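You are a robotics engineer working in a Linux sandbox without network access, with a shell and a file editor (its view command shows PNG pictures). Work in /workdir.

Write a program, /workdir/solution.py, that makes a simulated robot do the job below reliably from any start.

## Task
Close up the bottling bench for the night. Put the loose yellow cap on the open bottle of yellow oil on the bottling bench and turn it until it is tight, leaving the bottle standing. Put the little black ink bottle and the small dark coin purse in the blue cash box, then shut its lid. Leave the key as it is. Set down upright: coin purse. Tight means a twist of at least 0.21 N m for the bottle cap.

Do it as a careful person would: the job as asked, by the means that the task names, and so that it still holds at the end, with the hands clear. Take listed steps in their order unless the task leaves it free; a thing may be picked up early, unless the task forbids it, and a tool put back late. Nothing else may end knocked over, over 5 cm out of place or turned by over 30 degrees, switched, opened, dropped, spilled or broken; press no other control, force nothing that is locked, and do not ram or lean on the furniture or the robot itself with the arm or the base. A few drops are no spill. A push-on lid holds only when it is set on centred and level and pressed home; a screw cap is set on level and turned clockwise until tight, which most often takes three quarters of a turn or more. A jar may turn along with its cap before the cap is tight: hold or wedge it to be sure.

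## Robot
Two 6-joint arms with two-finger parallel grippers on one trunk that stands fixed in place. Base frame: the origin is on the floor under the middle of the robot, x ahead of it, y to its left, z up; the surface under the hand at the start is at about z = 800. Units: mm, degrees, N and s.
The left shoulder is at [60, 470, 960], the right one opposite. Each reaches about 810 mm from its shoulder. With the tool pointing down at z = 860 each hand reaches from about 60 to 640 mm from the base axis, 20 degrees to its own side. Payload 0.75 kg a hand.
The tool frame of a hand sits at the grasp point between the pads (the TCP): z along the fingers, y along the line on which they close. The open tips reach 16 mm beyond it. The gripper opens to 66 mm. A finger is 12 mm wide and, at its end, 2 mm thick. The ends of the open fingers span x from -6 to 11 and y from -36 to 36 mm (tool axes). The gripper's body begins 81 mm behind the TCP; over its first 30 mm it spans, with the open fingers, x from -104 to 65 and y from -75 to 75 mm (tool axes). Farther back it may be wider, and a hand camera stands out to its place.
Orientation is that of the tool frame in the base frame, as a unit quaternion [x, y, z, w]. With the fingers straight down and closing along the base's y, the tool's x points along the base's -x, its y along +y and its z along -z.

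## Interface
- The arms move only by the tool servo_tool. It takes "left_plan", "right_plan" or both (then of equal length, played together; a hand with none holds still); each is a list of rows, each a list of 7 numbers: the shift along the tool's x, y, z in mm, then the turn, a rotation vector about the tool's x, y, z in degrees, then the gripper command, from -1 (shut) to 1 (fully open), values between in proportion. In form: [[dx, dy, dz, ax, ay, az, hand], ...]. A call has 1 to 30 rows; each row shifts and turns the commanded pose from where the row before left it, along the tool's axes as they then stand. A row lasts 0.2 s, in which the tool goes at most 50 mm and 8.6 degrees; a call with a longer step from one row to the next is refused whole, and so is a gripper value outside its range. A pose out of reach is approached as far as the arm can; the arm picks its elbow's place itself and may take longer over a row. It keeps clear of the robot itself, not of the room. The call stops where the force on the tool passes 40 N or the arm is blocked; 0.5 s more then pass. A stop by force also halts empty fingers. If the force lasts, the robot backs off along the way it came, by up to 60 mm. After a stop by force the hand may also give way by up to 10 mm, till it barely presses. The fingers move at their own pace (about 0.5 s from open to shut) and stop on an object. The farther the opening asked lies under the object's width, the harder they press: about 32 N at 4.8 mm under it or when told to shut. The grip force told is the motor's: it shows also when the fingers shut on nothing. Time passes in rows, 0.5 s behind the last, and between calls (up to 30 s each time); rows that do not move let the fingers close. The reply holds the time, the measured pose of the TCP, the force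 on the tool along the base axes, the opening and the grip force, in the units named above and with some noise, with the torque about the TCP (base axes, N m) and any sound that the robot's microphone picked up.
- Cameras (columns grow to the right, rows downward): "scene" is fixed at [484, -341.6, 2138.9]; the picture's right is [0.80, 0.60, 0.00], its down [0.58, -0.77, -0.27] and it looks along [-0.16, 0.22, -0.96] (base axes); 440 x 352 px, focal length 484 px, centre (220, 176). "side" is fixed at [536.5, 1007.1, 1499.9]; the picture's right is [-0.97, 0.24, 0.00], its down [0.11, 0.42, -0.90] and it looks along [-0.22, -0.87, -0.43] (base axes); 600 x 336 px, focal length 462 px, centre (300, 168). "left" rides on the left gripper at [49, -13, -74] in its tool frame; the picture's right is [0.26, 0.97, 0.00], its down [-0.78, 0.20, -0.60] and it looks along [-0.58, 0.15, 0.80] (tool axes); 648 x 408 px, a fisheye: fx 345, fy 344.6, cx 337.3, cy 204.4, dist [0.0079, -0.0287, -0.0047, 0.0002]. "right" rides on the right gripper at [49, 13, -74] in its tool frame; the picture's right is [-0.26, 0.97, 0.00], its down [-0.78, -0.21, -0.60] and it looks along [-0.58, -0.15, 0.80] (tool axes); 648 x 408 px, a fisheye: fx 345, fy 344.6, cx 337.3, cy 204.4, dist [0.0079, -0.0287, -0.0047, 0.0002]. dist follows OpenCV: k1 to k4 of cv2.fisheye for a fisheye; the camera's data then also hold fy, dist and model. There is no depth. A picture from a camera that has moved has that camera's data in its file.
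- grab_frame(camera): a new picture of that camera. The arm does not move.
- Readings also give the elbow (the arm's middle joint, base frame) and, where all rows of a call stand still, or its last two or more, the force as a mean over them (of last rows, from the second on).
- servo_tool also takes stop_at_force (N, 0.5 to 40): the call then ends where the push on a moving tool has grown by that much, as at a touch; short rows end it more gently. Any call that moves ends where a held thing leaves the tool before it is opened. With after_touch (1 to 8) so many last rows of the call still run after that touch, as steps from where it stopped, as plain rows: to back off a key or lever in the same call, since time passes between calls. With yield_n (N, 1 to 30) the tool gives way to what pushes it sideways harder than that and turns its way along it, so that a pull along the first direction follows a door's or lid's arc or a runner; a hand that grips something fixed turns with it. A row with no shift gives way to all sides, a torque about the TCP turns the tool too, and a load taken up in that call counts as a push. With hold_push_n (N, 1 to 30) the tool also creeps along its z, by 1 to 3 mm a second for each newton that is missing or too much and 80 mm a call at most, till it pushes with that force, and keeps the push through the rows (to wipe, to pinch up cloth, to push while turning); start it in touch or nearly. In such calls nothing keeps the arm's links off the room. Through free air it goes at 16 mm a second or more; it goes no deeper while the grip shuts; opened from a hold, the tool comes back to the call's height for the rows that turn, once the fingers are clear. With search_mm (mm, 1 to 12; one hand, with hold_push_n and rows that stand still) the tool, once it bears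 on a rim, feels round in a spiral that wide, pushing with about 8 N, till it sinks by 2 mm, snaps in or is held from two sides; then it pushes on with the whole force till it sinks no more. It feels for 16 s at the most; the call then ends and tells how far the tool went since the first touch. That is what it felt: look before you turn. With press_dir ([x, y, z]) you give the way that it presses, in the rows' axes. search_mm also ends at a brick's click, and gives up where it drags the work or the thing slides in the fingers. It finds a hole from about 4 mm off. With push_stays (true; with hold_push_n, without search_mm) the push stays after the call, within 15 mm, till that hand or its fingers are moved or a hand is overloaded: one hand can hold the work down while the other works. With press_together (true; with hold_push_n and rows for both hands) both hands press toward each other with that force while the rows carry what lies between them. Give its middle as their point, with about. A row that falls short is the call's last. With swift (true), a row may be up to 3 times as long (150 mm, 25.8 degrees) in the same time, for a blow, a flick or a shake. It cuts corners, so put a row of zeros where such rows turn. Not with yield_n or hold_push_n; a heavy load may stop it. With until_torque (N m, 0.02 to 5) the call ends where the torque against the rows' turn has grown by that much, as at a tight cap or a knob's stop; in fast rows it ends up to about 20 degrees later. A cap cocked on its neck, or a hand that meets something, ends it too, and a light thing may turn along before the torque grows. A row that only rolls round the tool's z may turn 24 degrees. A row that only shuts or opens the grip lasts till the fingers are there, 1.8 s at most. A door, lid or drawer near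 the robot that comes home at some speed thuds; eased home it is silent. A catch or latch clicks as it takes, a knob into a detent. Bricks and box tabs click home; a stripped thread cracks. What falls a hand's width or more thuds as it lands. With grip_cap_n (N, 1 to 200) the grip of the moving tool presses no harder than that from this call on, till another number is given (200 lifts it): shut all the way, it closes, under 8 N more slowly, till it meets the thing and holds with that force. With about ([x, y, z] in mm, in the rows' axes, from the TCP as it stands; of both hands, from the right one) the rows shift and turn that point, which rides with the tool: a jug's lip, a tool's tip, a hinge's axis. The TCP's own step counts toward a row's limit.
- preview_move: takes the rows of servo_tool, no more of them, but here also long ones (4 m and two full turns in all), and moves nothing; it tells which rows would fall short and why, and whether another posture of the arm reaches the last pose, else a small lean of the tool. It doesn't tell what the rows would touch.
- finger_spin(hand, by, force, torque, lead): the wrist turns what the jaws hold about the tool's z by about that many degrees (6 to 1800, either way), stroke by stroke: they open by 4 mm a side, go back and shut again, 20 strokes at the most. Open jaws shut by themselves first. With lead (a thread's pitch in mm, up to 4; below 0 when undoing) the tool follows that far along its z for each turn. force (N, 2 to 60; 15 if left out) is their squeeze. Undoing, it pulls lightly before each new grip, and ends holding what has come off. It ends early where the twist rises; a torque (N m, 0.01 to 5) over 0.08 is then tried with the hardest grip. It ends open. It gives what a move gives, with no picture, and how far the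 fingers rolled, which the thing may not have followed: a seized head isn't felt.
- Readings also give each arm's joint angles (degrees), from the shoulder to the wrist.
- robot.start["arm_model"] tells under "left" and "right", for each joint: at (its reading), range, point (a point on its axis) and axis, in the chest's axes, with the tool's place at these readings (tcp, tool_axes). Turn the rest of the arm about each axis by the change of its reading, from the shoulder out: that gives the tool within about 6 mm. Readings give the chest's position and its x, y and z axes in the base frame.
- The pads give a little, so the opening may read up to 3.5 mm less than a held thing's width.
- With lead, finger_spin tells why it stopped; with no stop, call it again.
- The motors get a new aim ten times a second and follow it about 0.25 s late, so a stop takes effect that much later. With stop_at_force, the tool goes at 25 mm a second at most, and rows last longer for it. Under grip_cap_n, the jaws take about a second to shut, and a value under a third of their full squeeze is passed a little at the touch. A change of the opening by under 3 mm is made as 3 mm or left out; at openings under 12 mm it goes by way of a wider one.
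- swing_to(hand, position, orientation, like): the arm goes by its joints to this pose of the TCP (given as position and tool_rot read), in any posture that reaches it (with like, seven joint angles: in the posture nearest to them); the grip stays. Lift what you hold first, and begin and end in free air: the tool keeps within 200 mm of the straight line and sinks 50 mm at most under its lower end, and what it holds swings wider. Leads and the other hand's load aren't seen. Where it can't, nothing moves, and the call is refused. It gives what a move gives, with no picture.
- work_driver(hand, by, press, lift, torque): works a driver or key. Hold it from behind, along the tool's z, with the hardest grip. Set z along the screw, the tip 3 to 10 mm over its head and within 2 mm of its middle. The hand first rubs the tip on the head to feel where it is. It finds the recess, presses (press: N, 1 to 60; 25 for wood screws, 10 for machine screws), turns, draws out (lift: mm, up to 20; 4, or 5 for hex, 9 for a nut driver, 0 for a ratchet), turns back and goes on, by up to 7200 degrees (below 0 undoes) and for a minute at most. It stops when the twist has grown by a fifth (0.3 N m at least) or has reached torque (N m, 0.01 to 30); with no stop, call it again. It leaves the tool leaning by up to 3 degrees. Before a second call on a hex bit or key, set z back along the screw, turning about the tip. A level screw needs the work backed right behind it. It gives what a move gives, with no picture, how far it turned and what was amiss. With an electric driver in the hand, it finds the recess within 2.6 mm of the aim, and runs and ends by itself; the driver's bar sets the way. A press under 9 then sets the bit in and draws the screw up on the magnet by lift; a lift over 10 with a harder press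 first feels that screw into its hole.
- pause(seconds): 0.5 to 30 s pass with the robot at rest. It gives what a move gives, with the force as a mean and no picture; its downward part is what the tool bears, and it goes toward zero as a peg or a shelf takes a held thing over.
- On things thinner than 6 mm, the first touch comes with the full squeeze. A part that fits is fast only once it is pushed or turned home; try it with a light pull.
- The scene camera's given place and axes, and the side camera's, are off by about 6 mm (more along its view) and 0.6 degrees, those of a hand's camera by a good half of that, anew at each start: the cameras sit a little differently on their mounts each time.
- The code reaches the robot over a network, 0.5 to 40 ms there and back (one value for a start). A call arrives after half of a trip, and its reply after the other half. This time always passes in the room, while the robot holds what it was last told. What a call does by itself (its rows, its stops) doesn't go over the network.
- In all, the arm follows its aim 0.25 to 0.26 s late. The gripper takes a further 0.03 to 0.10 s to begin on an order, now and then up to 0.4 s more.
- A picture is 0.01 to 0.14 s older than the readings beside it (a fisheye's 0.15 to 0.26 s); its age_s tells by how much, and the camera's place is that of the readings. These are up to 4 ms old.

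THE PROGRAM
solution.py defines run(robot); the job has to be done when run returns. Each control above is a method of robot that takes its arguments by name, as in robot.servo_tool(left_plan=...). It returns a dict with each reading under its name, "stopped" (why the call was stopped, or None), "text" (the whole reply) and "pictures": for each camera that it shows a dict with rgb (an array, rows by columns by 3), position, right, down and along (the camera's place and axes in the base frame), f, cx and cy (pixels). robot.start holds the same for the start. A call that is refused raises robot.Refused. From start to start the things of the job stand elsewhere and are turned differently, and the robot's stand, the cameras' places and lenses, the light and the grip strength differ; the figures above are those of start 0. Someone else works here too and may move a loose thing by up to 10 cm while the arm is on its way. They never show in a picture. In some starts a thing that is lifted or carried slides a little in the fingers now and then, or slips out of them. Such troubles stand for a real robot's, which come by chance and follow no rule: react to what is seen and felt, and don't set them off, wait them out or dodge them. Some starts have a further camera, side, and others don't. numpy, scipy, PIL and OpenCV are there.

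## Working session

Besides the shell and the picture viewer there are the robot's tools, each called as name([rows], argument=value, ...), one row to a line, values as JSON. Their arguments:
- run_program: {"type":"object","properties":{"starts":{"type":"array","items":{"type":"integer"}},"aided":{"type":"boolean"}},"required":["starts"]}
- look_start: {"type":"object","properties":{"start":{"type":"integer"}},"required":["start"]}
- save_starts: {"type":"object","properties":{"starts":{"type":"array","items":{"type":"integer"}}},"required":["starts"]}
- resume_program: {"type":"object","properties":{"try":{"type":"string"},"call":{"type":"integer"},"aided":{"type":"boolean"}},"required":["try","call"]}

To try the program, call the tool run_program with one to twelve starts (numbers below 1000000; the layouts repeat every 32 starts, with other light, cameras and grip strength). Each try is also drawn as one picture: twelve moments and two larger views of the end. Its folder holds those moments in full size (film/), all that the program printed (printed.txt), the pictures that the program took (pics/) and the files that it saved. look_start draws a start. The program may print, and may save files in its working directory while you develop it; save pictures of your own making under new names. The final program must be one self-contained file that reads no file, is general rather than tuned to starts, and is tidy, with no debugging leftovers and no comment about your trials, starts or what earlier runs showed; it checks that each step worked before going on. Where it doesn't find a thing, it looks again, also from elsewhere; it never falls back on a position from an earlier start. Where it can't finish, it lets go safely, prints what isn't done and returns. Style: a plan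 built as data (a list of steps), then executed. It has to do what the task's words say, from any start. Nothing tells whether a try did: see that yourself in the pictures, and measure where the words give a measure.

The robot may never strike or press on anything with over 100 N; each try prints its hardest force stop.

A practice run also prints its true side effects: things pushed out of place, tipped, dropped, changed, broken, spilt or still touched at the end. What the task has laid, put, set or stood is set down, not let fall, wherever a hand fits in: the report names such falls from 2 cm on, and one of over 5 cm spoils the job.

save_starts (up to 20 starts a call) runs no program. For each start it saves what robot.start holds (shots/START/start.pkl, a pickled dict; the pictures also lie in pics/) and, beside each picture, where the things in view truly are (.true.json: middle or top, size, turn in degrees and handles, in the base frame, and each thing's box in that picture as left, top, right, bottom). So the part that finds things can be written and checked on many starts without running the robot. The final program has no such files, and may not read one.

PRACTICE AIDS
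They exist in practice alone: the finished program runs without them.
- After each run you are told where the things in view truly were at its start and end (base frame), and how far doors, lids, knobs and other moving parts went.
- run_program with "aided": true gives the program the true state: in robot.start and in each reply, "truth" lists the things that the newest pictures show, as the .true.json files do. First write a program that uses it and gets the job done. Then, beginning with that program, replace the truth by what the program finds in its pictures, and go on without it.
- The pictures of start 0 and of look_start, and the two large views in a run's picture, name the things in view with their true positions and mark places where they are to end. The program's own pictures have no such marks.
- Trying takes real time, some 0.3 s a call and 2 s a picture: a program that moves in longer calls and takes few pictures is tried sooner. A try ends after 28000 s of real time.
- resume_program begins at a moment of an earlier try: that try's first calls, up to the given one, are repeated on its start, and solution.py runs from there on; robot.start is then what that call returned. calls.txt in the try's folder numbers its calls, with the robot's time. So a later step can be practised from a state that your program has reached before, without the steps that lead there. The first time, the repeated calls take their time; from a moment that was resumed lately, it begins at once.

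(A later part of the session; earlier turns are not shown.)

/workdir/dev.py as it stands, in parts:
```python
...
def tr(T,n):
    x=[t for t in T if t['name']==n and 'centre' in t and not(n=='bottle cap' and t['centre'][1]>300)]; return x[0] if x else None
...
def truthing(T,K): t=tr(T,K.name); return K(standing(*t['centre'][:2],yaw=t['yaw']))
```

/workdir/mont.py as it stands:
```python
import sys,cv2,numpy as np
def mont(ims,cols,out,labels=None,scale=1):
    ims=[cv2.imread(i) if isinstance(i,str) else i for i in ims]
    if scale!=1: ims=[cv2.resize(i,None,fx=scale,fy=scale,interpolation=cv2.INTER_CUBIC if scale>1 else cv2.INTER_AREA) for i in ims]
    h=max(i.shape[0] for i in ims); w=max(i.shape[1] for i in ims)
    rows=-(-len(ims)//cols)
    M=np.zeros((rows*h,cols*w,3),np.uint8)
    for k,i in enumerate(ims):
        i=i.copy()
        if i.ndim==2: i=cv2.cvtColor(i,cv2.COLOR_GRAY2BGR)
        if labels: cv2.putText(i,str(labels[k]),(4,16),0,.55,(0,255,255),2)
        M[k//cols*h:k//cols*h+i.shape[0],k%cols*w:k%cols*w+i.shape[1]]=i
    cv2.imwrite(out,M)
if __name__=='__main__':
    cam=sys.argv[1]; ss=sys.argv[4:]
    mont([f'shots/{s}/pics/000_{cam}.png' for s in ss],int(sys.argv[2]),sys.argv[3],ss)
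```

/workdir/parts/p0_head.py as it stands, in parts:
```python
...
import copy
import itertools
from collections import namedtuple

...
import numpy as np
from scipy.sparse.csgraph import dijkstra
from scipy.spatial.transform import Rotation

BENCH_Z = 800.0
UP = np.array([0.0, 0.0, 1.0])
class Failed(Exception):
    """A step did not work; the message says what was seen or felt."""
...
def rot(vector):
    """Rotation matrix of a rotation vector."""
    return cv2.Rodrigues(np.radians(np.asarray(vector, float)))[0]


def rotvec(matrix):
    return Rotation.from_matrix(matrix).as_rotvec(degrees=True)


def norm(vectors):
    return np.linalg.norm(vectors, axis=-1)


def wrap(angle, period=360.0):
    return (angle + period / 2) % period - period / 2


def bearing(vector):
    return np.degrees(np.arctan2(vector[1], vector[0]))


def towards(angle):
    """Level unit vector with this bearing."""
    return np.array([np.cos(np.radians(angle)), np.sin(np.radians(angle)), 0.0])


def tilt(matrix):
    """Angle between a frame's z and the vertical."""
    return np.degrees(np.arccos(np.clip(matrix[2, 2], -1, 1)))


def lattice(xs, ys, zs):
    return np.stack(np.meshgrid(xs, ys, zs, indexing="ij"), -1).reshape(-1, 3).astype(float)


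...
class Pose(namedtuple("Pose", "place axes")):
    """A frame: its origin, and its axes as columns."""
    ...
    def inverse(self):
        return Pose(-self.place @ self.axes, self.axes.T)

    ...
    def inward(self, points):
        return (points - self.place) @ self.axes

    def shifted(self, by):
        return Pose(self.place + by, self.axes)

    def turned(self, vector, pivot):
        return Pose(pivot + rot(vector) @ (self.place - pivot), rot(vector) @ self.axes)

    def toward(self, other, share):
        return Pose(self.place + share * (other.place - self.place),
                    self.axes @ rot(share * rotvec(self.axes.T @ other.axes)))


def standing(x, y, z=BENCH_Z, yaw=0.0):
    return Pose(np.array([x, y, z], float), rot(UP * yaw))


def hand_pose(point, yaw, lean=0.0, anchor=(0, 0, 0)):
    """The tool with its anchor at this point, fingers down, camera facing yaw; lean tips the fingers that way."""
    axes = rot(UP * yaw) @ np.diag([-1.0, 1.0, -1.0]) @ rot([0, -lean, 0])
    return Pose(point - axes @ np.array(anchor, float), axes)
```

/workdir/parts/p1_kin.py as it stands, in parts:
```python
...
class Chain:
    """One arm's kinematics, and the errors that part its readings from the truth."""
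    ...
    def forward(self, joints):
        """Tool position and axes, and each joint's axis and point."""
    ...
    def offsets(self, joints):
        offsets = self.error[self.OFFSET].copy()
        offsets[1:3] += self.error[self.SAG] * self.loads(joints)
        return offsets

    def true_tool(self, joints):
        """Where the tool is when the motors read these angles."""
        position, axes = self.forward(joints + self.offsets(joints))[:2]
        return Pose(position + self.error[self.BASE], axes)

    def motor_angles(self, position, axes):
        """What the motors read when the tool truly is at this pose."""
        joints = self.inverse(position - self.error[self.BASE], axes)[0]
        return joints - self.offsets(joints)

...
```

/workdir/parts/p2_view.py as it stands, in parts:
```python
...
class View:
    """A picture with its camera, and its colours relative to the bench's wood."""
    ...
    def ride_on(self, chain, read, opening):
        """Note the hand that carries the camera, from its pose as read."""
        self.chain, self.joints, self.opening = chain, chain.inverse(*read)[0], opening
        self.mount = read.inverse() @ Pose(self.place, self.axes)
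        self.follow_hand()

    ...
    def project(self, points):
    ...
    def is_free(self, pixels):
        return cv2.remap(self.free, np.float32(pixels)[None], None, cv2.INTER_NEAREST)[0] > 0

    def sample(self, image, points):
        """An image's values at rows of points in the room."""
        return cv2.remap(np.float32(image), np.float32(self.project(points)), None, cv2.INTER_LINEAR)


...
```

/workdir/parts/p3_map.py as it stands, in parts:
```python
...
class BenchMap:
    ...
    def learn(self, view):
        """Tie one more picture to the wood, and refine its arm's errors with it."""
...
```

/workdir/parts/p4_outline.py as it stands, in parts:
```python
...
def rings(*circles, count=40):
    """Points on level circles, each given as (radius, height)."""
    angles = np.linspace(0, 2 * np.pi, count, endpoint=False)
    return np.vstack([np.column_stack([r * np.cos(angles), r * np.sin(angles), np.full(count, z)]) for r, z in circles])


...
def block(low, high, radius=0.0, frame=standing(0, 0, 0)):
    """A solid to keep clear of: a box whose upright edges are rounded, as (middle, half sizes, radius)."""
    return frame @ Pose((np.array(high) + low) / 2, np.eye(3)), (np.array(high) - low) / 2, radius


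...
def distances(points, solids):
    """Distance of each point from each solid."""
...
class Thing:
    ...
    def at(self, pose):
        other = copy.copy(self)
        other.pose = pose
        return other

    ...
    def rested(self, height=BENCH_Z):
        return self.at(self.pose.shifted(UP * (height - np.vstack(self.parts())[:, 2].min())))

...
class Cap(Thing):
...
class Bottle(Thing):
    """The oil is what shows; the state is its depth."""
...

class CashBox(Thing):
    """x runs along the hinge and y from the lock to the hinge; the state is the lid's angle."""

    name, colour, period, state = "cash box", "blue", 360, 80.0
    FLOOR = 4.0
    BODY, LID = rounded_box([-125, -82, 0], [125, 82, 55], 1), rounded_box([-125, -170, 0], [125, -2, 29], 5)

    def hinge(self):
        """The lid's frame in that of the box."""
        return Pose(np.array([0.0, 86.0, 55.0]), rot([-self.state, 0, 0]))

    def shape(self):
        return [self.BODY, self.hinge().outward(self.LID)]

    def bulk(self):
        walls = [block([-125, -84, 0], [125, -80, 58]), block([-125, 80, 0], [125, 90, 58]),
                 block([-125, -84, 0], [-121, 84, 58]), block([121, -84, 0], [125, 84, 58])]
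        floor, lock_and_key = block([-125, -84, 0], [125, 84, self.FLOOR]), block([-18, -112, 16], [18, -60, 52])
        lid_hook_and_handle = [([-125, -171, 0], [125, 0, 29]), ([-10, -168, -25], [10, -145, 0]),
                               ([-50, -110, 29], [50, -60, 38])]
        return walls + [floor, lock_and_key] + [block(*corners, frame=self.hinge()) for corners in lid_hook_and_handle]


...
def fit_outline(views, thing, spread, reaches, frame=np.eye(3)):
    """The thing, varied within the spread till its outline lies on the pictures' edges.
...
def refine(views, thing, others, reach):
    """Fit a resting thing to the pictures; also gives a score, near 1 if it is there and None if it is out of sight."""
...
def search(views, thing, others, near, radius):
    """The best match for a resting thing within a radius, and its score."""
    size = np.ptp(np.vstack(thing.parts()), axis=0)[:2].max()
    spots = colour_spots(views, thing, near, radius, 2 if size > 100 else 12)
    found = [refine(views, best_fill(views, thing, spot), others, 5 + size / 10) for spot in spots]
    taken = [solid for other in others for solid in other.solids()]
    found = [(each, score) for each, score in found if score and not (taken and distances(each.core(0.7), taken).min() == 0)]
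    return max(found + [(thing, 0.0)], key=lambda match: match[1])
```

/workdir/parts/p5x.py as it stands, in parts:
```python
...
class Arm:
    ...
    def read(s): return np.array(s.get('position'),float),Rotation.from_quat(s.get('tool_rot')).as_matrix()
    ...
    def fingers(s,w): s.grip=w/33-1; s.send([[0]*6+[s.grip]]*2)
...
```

```bash
cd /workdir && python3 - <<'E'
s=open('parts/p0_head.py').read()
s=s.replace("from scipy.sparse.csgraph import dijkstra\n","").replace("import itertools\n","import functools\nimport itertools\n")
open('parts/p0_head.py','w').write(s)
s=open('parts/p4_outline.py').read()
s=s.replace("""        floor, lock_and_key = block([-125, -84, 0], [125, 84, self.FLOOR]), block([-18, -112, 16], [18, -60, 52])
""","""        lock_and_key = block([-18, -112, 16], [18, -60, 52])
""").replace("[floor, lock_and_key]","[lock_and_key]").replace("else 12)","else 16)")
s=s.replace('''class CashBox(Thing):''','''class CappedBottle(Cap):
    """Another clear bottle, which shows only by its cap."""

    name, falls = "capped bottle", ()
    SHAPE = [Cap.SHAPE[0] + UP * 212.5]

    def bulk(self):
        return Bottle().bulk()


class CashBox(Thing):''')
s+='''def find_neck(view, guess):
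    """The middle of a bottle's mouth seen from above: the point about which the picture is most ringed."""
    image = np.dstack([2 * view.blue, view.bright])
    spokes = rings(*[(radius, 0) for radius in np.arange(8, 17, 0.3)], count=72).reshape(-1, 72, 3)

    def ringed(centre):
        steps = np.tanh(np.diff(view.sample(image, centre + spokes), axis=0) / 0.04)
        return ((steps * view.sample(view.free, centre + spokes)[1:, :, None]).mean(1) ** 2).sum()

    for step in (0.7, 0.1):
        guess = max(guess + lattice(*[np.arange(-9, 10) * step] * 2, [0]), key=ringed)
    return guess, ringed(guess)


'''
open('parts/p4_outline.py','w').write(s)
E
cat > parts/p5_arm.py <<'E'
# ---------------------------------------------------------------- arms

PINCH = np.array([2.5, 0.0, 10.0])      # the middle of the pads' ends, in the tool frame
WIDE_OPEN = 66.0
MARGIN = 22.0                           # room kept around the arm in free moves
# Balls (x, y, z, radius) that hold one finger, y counted from its pad, and the rest of the hand.
FINGER_BALLS = np.array([[3, 2, 12, 5], [2, 4.5, 2, 8], [1, 8, -12, 13], [0, 14, -34, 20], [0, 19, -62, 26]])
HAND_BALLS = np.array([[0, y, -96, 33] for y in (-50, -17, 17, 50)]
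                      + [[-85, 0, -110, 34], [-50, 0, -122, 30], [47, 0, -88, 28], [0, 0, -135, 45], [0, 0, -168, 45]])
FOREARM_RADII, UPPER_ARM_RADII = [45, 42, 42, 42, 38, 32, 32, 32, 45], [45, 45, 45]


class Arm:
    """Moves one arm by its joint angles, clear of given solids, and knows what it holds."""

    def __init__(self, robot, side):
        self.robot, self.side, self.reply = robot, side, robot.start
        self.chain = Chain(robot.start, side)
        self.aim, self.opening = self.joints(), WIDE_OPEN
        self.held = None        # the thing in the fingers, posed in the tool's frame
        self.random = np.random.default_rng(0)

    def reading(self, name):
        return np.array(self.reply[f"{self.side}_{name}"], float)

    def read_pose(self):
        return Pose(self.reading("position"), Rotation.from_quat(self.reading("tool_rot")).as_matrix())

    def joints(self):
        return self.chain.inverse(*self.read_pose())[0]

    def tool(self):
        return self.chain.true_tool(self.joints())

    def load(self):
        """The held thing, posed in the room."""
        return self.held.at(self.tool() @ self.held.pose)

    def heading(self, point):
        return bearing(point - self.chain.shoulder)

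    def look(self):
        view = View(self.robot.grab_frame(camera=self.side)["pictures"][self.side])
        view.ride_on(self.chain, self.read_pose(), self.reading("grip_width"))
        return view

    def clearance(self, joints, solids, held, opening):
        """Least distance of the arm and its load from the solids, and of all but fingers and load from the bench."""
        position, axes, _, points = self.chain.forward(joints + self.chain.offsets(joints))
        balls = [(FINGER_BALLS + [0, opening / 2, 0, 0]) * [1, side, 1, 1] for side in (-1, 1)]
        if held:
            middle, half, _ = held.solids()[0]
            centres = middle.outward(lattice(*[[-1, 0, 1]] * 3) * (half - half.min()))
            balls.append(np.column_stack([centres, np.full(len(centres), half.min())]))
        low = sum(map(len, balls))
        balls = np.vstack(balls + [HAND_BALLS])
        centres = np.vstack([position + balls[:, :3] @ axes.T, np.linspace(points[4], points[2], len(FOREARM_RADII)),
                             np.linspace(points[2], points[1], len(UPPER_ARM_RADII) + 2)[1:-1]])
        centres, radii = centres + self.chain.error[Chain.BASE], np.r_[balls[:, 3], FOREARM_RADII, UPPER_ARM_RADII]
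        return min((distances(centres, solids) - radii).min(), (centres[:, 2] - radii)[low:].min() - BENCH_Z - 10)

    def reach(self, pose):
        """The motors' angles for a pose, and how far it lies within the arm's reach and limits."""
        joints = self.chain.motor_angles(*pose)
        spare = min(self.chain.inverse(*each)[1] for each in (pose.shifted(-self.chain.error[Chain.BASE]),
                                                              self.chain.forward(joints)[:2]))
        slack = min(*(joints - self.chain.limits[:, 0]), *(self.chain.limits[:, 1] - joints), joints[4] - 15)
        return joints, min(spare - 3, 3 * (slack - 2))

    def room(self, poses, solids, held=None, opening=0.0):
        """The least of reach and clearance over these poses."""
        least = np.inf
        for pose in poses:
            joints, spare = self.reach(pose)
            least = min(least, spare, self.clearance(joints, solids, held, opening) if spare > 0 else 0)
            if least <= 0:
                break
        return least

    def route(self, goal, solids):
        """Joint angles of up to two stops on a short, clear way to the goal's, and then those."""
        nodes, solids = [self.joints(), goal], solids + [block([200, -900, 0], [1000, 900, BENCH_Z + 15])]
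        opening = self.reading("grip_width")
        ends = [(self.chain.true_tool(node).place, self.clearance(node, solids, self.held, opening)) for node in nodes]

        def is_clear(joints):
            place = self.chain.true_tool(joints).place
            needed = min(MARGIN, *(room - 3 + 0.15 * norm(place - end) for end, room in ends))
            return self.clearance(joints, solids, self.held, opening) >= needed

        @functools.lru_cache(None)
        def marks(node):
            return self.chain.true_tool(nodes[node]).outward([[0, 0, 30], [-110, 0, -110], [0, 0, -200]])

        def length(edge):
            return norm(marks(edge[0]) - marks(edge[1])).mean() + 0.5 * abs(nodes[edge[0]] - nodes[edge[1]]).max() + 20

        @functools.lru_cache(None)
        def is_open(edge):
            return all(map(is_clear, self.random.permutation(np.linspace(*(nodes[k] for k in edge), int(length(edge) / 8)))))

        for batch in range(8):
            stops = [way for count in range(3) for way in itertools.permutations(range(2, len(nodes)), count)
                     if not way or (is_open((0, way[0])) and is_open((way[-1], 1)))]
            for edges in sorted((list(zip((0, *way), (*way, 1))) for way in stops), key=lambda e: sum(map(length, e))):
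                if all(map(is_open, edges)):
                    return [nodes[node] for _, node in edges]
            for _ in range(200):
                share, size = np.clip(self.random.uniform(-0.4, 1.4), 0, 1), self.random.uniform(0.1, 1 + 0.2 * batch)
                pose = self.chain.true_tool(nodes[0] + share * (goal - nodes[0]))
                outward = towards(self.heading(pose.place) - 90) * self.random.uniform(-10, 50)
                pose = pose.turned(size * (outward + self.random.normal(0, 12, 3)), pose.place)
                joints, spare = self.reach(pose.shifted(size * self.random.normal(150 * UP, 70)))
                if spare > 5 and self.chain.true_tool(joints).place[0] > 230 and is_clear(joints):
                    nodes.append(joints)
        raise Failed(f"the {self.side} arm has no clear way")

    def follow(self, path):
        """Send the motors' aim through these joint angles, one a row, and come to rest."""
        path = [*path, path[-1]]
        for first in range(0, len(path), 30):
            aims = [self.aim] + path[first:first + 30]
            poses = [Pose(*self.chain.forward(aim)[:2]) for aim in aims]
            steps = [before.inverse() @ after for before, after in zip(poses, poses[1:])]
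            rows = [np.r_[step.place, rotvec(step.axes), 2 * self.opening / WIDE_OPEN - 1].tolist() for step in steps]
            try:
                self.reply, self.aim = self.robot.servo_tool(**{f"{self.side}_plan": rows}), aims[-1]
            except self.robot.Refused as refusal:
                raise Failed(str(refusal)) from refusal
            if self.reply["stopped"]:
                self.aim = self.joints()
                raise Failed(self.reply["stopped"])
            if self.held and self.reading("grip_width") < 0.4 * self.held.width:
                raise Failed(f"the {self.held.name} has left the fingers")

    def sweep(self, goal, pace=1.0):
        """Go straight to these joint angles, starting and ending softly."""
        poses = [Pose(*self.chain.forward(joints)[:2]) for joints in np.linspace(self.aim, goal, 9)]
        rows = 8 * max(max(norm(after.place - before.place) / 46, norm(rotvec(before.axes.T @ after.axes)) / 8)
                       for before, after in zip(poses, poses[1:])) / pace
        times = np.linspace(0, 1, int(rows) + 5)[1:-1]
        speeds = np.minimum(np.minimum(times, 1 - times) * (len(times) + 1) / 3, 1)
        self.follow(self.aim + np.outer(np.cumsum(speeds) / speeds.sum(), goal - self.aim))

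    def move_to(self, pose, solids):
        goal, spare = self.reach(pose)
        if spare < 0:
            raise Failed(f"the {self.side} arm does not reach {np.round(pose.place)}")
        for joints in self.route(goal, solids):
            self.sweep(joints, 0.6 if self.held else 1.0)

    def nudge(self, pose):
        """Shift each motor's aim by what its joint lacks to a pose; gives what the tool then lacks."""
        self.follow(np.linspace(self.aim, self.aim + self.chain.motor_angles(*pose) - self.joints(), 3)[1:])
        return pose.place - self.tool().place

    def settle(self, pose, within):
        """Work against the joints' friction till the tool is this near a pose."""
        gap = pose.place - self.tool().place
        for _ in range(12):
            if norm(gap * [1, 1, 0.5]) > within:
                gap = self.nudge(pose)
        if norm(gap) > within + 4:
            raise Failed(f"the {self.side} hand stays {norm(gap):.0f} mm off its aim")

    def glide(self, goal, step=7.0):
        """Go along a line in steps, each of which makes up for what the last one lacked."""
        start = self.tool()
        count = int(max(norm(goal.place - start.place) / step, norm(rotvec(start.axes.T @ goal.axes)) / 4)) + 1
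        for share in np.linspace(0, 1, count + 1)[1:]:
            if norm(self.nudge(start.toward(goal, share))) > step + 9:
                raise Failed(f"something holds the {self.side} hand back")

    def lower(self, pose, depth):
        """Go down through a pose till the tool is borne or this far below it; gives its height over the pose."""
        free_aim = self.aim
        for height in np.arange(self.tool().place[2] - pose.place[2] - 1.5, -depth - 1, -1.5):
            before = self.tool().place[2]
            if -self.nudge(pose.shifted(UP * height))[2] > (5.5 if height < 3 else 8):
                break
            if self.tool().place[2] < before - 0.6:
                free_aim = self.aim
        height = self.tool().place[2] - pose.place[2]
        self.follow([free_aim])
        return height

    def push(self, force, gain):
        """The change of aim that goes this share of the way to pressing straight down with a force."""
        axes, points = self.chain.forward(self.joints())[2:]
        torques = np.cross(axes, points[4] - points) @ (self.reading("ft_force") - UP * force) / 1000
        return gain * torques * [1 / 2.5, 1 / 2.3, 1 / 3.2, 0, 0, 0]

    def grip(self, opening):
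        self.opening = min(opening, WIDE_OPEN)
        self.follow([self.aim])


E
cat > parts/p6_job.py <<'E'
# ---------------------------------------------------------------- the job

HOVER = 50.0            # how far over a grasp the hand begins and ends
LEAST_ROOM = 5.0        # clearance under which a grasp is not tried
FOUND = 0.38            # score from which a search counts as a find
YAWS = np.arange(-165, 166, 15)
# Where the left hand looks over the bench from, as x, y, z and yaw; the right hand's round is the mirror image.
ROUND = [(270, 430, 1150, 0), (350, 300, 1110, 40), (470, 320, 1110, 0), (420, 400, 1110, -70), (350, 300, 1110, -70),
         (330, 220, 1130, -10), (260, 160, 1130, 15), (255, 290, 1140, -35)]
PARK = (250, 500, 1160, 0)


def best(options, worth, failure):
    """The option of most worth, where that is a pair of its room and a cost."""
    rated = [(min(room, MARGIN) - cost, index) for index, (room, cost) in enumerate(map(worth, options))
             if room >= LEAST_ROOM]
    if not rated:
        raise Failed(failure)
    return options[max(rated)[1]]


class Job:
    """The robot, what it knows of the bench, and the steps of the job."""

    def __init__(self, robot):
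        self.robot, self.arms = robot, [Arm(robot, "right"), Arm(robot, "left")]
        self.map, self.things, self.bottle_home = None, {}, None

    # ---- looking

    def others(self, *kinds):
        held = [type(arm.held) for arm in self.arms]
        return [thing for kind, thing in self.things.items() if kind not in (*kinds, *held)]

    def solids(self, *without):
        platform = block([-300, -900, 0], [195, 900, BENCH_Z + 45])
        return [platform] + [solid for thing in self.others(*without) for solid in thing.solids()]

    def arms_for(self, point):
        return sorted(self.arms, key=lambda arm: norm(point - arm.chain.shoulder))

    def visit(self, arm, x, y, z, yaw):
        side = np.sign(arm.chain.shoulder[1])
        arm.move_to(hand_pose(np.array([x, side * y, z]), side * yaw), self.solids())

    def park(self, arms):
        for arm in arms:
            if norm(abs(arm.tool().place) - PARK[:3]) > 40:
                self.visit(arm, *PARK)

    def scene(self):
        self.park(self.arms)
        view = View(self.robot.grab_frame(camera="scene")["pictures"]["scene"])
        if self.map:
            view.place, view.axes = self.map.scene.place, self.map.scene.axes
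        return view

    def round(self, arm, scatter=0.0):
        """Pictures from a round over the bench, its stops scattered by up to so much."""
        views = []
        arm.grip(WIDE_OPEN)
        for stop in ROUND:
            self.visit(arm, *(stop + scatter * arm.random.uniform([-1, -0.5, 0, -1], [0.5, 1, 0, 1])))
            views.append(arm.look())
        self.park([arm])
        return views

    def find(self, views, kind):
        """Seek a thing over the whole bench, standing or fallen; tells whether it was found."""
        others = self.others(kind)
        for fall in ([0, 0, 0], *kind.falls):
            model = kind(Pose(np.zeros(3), rot(fall))).rested()
            thing, score = search(views, model, others, np.array([450, 0]), 650)
            if score > FOUND:
                self.things[kind] = thing
                return True
        return False

    def confirm(self, arm, kind, learn=False):
        """Refine a thing's place from where the hand is."""
        view = arm.look()
        if learn:
            self.map.learn(view)
        thing, score = refine([view], self.things[kind], self.others(kind), 8)
        if not score or score < 0.15 or norm(thing.middle() - self.things[kind].middle()) > 12:
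            raise Failed(f"the {kind.name} is not where it was")
        self.things[kind] = thing
        return thing

    def measure_load(self, arm):
        """See how the held thing sits in the fingers."""
        view, tool = arm.look(), arm.tool()
        thing, support = fit_outline([view], arm.load(), [4, 0.7, 4, 0.5, 6, 0.5, 0], (8, 5, 3, 1.5, 1), tool.axes)
        if support > 0.45:
            arm.held = thing.at(tool.inverse() @ thing.pose)
        return view

    # ---- handling

    def placing(self, arm, held, goals, lift):
        """The goal with most room for a held thing, from (pose, cost) pairs, and its room and cost."""
        solids, grasp = self.solids(type(held)), held.pose.inverse()
        rated = [(arm.room([goal @ grasp, (goal @ grasp).shifted(UP * lift)], solids, held, held.width + 14), cost, goal)
                 for goal, cost in goals]
        return max(rated, key=lambda each: min(each[0], MARGIN) - each[1] - 1000 * (each[0] < LEAST_ROOM))

    def choose_grasp(self, arm, thing, goals, lift=HOVER):
        """A tool pose in a thing's frame that leaves room both where it is and at one of the goals."""
        solids, point = self.solids(type(thing)), thing.pose.outward(UP * thing.grip_height)
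        heading = arm.heading(point)
        yaws = bearing(thing.pose.axes[:, 0]) + np.array([0, 180]) if thing.period else heading + YAWS
        placings = {}

        def worth(option):
            yaw, lean = option
            pose = hand_pose(point, yaw, lean, PINCH)
            room = arm.room([pose, pose.shifted(UP * HOVER)], solids, None, thing.width + 16)
            if room < LEAST_ROOM:
                return room, 0
            if lean not in placings:
                placings[lean] = self.placing(arm, thing.at(pose.inverse() @ thing.pose), goals, lift)
            cost = placings[lean][1] + 0.2 * abs(lean) + 0.01 * abs(wrap(yaw - heading))
            return min(room, placings[lean][0]), cost

        options = list(itertools.product(yaws, (0, 12, -12, 24, -24, 36, -36, 48)))
        return thing.pose.inverse() @ hand_pose(point, *best(options, worth, f"no room to take the {thing.name}"), PINCH)

    def spots_in_box(self, thing):
        box = self.things[CashBox]
        spots = lattice(np.linspace(-90, 90, 7), [-45, -20, 5, 30], [box.FLOOR])
        return [(box.pose @ standing(*spot, yaw), 0.0) for spot in spots for yaw in range(0, 360, 20)]
E
cat > t8.py <<'E'
from dev import *
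import json
class Rob: pass
def job(k):
    r=Rob(); r.start=pickle.load(open(f'shots/{k}/start.pkl','rb')); J=Job(r)
    T=sum([json.load(open(f))['things'] for f in glob.glob(f'shots/{k}/pics/*.true.json')],[])
    T+=sum([json.load(open(f))['things'] for f in glob.glob(f'shots/{k+32}/pics/*.true.json')],[])
    if os.path.exists(f'runs/014_start{k}'): T+=sum([l['truth'] or [] for l in pickle.load(open(f'runs/014_start{k}/data.pkl','rb'))['log']],[])
    for K in(CashBox,Bottle,Cap,Purse,Ink):
        if tr(T,K.name): J.things[K]=truthing(T,K)
    J.things[CashBox].state=76
    return J
def desc(a,p):
    return 'lean %.0f J'%(180-tilt(p.axes))+str(np.int32(a.reach(p)[0][3:]))
if __name__=='__main__':
  for k in eval(sys.argv[1]):
    if k==1: continue
    J=job(k); a=J.arms[1]; box=J.things[CashBox]; out=[]
    for K in(Ink,Purse):
        if K not in J.things: out.append('unseen'); continue
        t0=time.process_time(); t=J.things[K]; G=J.spots_in_box(t)
        try:
            g=J.choose_grasp(a,t,G); room,c,goal=J.placing(a,t.at(g.inverse()),G,HOVER)
            out.append(f'{desc(a,t.pose@g)} pick {a.room([t.pose@g],J.solids(K),None,t.width+16):.0f} place {room:.0f} {np.int32(np.round(box.pose.inward(goal.place)[:2]))} {np.int32(a.reach(goal@g)[0][3:])} {time.process_time()-t0:.0f}s'); J.things[K]=t.at(goal)
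        except Failed as e: out.append('FAIL '+str(e))
    print(k,np.int32(box.pose.place[:2]),round(bearing(box.pose.axes[:,0])),' | '.join(out),flush=True)
E
python3 t8.py 'range(0,16)' > o1.txt & python3 t8.py 'range(16,32)' > o2.txt; wait; cat o1.txt o2.txt
```

```text
0 [411  20] -90 lean 12 J[10 67 50] pick 20 place 14 [-30 -20] [-12  68 -90] 7s | lean 12 J[  8  40 147] pick 8 place 9 [ 60 -20] [  -9   75 -127] 4s
2 [371 -20] -80 lean 12 J[12 67 64] pick 18 place 13 [-60 -20] [-13  67 -84] 6s | lean 24 J[32 49 76] pick 68 place 14 [ 60 -20] [ -19   62 -125] 5s
3 [418 -45] -8 FAIL no room to take the ink bottle | lean 36 J[-52  46 120] pick 44 place 9 [-60 -20] [-36  77  91] 5s
4 [403 -12] -127 lean 12 J[ 0 83  0] pick 52 place 13 [-30 -20] [ -10   62 -125] 8s | lean 12 J[ 0 71  0] pick 49 place 18 [ 60 -20] [  -3   63 -164] 4s
5 [433  24] -113 lean 12 J[ 0 90  0] pick 22 place 14 [ 60 -20] [  -3   61 -165] 5s | lean 12 J[ 6 81 29] pick 24 place 18 [-60 -20] [  -8   56 -140] 5s
6 [445 -43] -91 lean 12 J[12 79 82] pick 28 place 14 [-60 -20] [ -12   74 -103] 5s | FAIL no room to take the coin purse
7 [412 -23] 78 FAIL no room to take the ink bottle | lean 24 J[-3 81 -7] pick 45 place 7 [ 60 -20] [24 74 92] 3s
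8 [389  49] 10 FAIL no room to take the ink bottle | lean 12 J[ 9 71 42] pick 28 place 10 [-60 -20] [-11  79 -64] 6s
9 [489  81] 81 FAIL no room to take the ink bottle | lean 36 J[ 60  22 -88] pick 18 place 10 [60  5] [  32   94 -115] 6s
10 [401 -12] -127 lean 12 J[ 0 84  0] pick 52 place 13 [-30 -20] [ -10   62 -125] 6s | lean 12 J[-13  55 -54] pick 93 place 18 [ 60 -20] [  -3   63 -163] 5s
11 [405  52] -172 lean 12 J[ 0 79  0] pick 65 place 15 [ 60 -20] [ 12  52 118] 9s | lean 12 J[11 57 47] pick 66 place 18 [-60 -20] [  7  59 146] 8s
12 [420 -17] 85 FAIL no room to take the ink bottle | lean 12 J[14 54 88] pick 33 place 11 [ 60 -20] [12 82 86] 4s
13 [431  68] -179 lean 12 J[ 0 79  0] pick 60 place 15 [ 60 -20] [ 13  55 106] 7s | lean 12 J[14 54 67] pick 93 place 18 [-60 -20] [  8  64 136] 8s
14 [416  21] 172 lean 12 J[ 0 83  0] pick 52 place 14 [ 30 -20] [12 66 95] 7s | lean 24 J[-16  70 -33] pick 21 place 19 [-60 -20] [ 21  57 122] 7s
15 [338  61] 174 lean 12 J[ 0 76  0] pick 35 place 14 [-30 -20] [  4  46 159] 8s | lean 12 J[13 58 63] pick 38 place 18 [ 60 -20] [ 12  48 121] 7s
16 [460 -30] -90 lean 12 J[10 79 53] pick 18 place 15 [-60 -20] [-12  76 -97] 5s | lean 36 J[ 58  24 -87] pick 16 place 11 [ 60 -20] [-24  46  43] 4s
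17 [411 -70] 163 lean 12 J[ 0 83  0] pick 52 place 13 [ 60 -20] [12 78 96] 5s | lean 36 J[-71  24 104] pick 22 place 11 [-60 -20] [ 23  46 -41] 5s
18 [459  65] -179 lean 12 J[10 84 54] pick 29 place 15 [ 60 -20] [ 13  60 102] 7s | lean 24 J[29 54 77] pick 17 place 19 [-60 -20] [ 20  54 125] 6s
19 [462 -15] -10 FAIL no room to take the ink bottle | lean 24 J[ 8 95 20] pick 44 place 7 [-60 -20] [ -24   72 -100] 4s
20 [457  20] 87 FAIL no room to take the ink bottle | lean 12 J[ -6  75 -28] pick 22 place 9 [ 60 -20] [12 83 83] 5s
21 [381 -35] 81 lean 12 J[ 0 83  0] pick 42 place 4 [ 60 -20] [12 77 87] 5s | FAIL no room to take the coin purse
22 [356  18] 46 FAIL no room to take the ink bottle | lean 48 J[-94  33 131] pick 11 place 5 [60  5] [  41  100 -119] 5s
23 [395  34] -124 lean 12 J[ 0 79  0] pick 74 place 13 [-60 -20] [  -8   50 -143] 8s | lean 12 J[ 4 59 16] pick 93 place 18 [ 60 -20] [  -4   56 -161] 8s
24 [435 -12] 108 lean 0 J[ 0 64  0] pick 33 place 5 [ 60 -45] [ 0 80 54] 6s | lean 36 J[31 79 48] pick 40 place 10 [30  5] [36 80 79] 5s
25 [428  54] 105 lean 12 J[ 0 79  0] pick 30 place 15 [ 60 -20] [ 6 83 31] 6s | lean 24 J[-21  73 -51] pick 50 place 11 [-30 -20] [24 71 98] 6s
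26 [362  57] -93 lean 12 J[ 0 79  0] pick 26 place 15 [ 60 -20] [  -8   55 -139] 8s | lean 12 J[ -3  70 -12] pick 30 place 18 [-60 -20] [ -13   52 -109] 6s
27 [413  48] -166 lean 12 J[ 0 83  0] pick 18 place 14 [ 30 -20] [ 12  56 117] 7s | lean 12 J[ -5  68 -22] pick 43 place 18 [-60 -20] [  5  58 153] 8s
28 [406  45] -84 lean 12 J[ 2 79 12] pick 20 place 14 [ 30 -20] [  -7   58 -141] 7s | lean 12 J[ -14   45 -114] pick 11 place 18 [-60 -20] [ -13   58 -103] 5s
29 [446  14] -98 lean 12 J[ 0 79  0] pick 67 place 13 [-60 -20] [ -11   61 -115] 6s | lean 24 J[ 0 79  0] pick 27 place 19 [ 60 -20] [ -18   58 -130] 3s
30 [369 -91] -12 FAIL no room to take the ink bottle | FAIL no room to take the coin purse
31 [421   8] 95 lean 12 J[ 0 83  0] pick 30 place 7 [ 60 -20] [12 69 94] 6s | FAIL no room to take the coin purse
```

```bash
cd /workdir && cat > t9.py <<'E'
from t8 import *
ims=[]
for k,cam,ai in((0,'side',1),(4,'scene',0),(7,'scene',0),(2,'scene',1),(2,'scene',0),(13,'scene',0))+tuple((k,'side',a) for k in range(2,40) for a in(0,1)):
    J=job(k); a=J.arms[ai]; P=J.robot.start['pictures']
    if cam not in P: continue
    v=View(P[cam]); p,R,ax,pt=a.chain.forward(a.joints()); f=(pt[2]-pt[4])/300; d=(pt[4]-v.place)/norm(pt[4]-v.place)
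    if cam=='side' and (abs(d@ax[4])<.8 or not v.is_free(v.project(pt[4:5])).all()): continue
    u=np.cross(ax[4],f) if cam=='side' else ax[4]
    g=pt[4]+lattice(np.arange(-200,200,1.),np.arange(-150,330,1.),[0])[:,:2]@np.array([u,f])
    im=np.uint8(np.clip(v.sample(v.rgb,g.reshape(400,480,3))*2,0,255))[...,::-1].copy()
    for x in range(0,480,50):
        for y in range(0,400,25): cv2.circle(im,(x,y),1+(x==150 and y==200)*2,(0,0,255),-1)
    ims.append(im)
    if len(ims)==12: break
mont(ims,4,'v/a.png')
E
python3 t9.py
```

```text
(no output)
```

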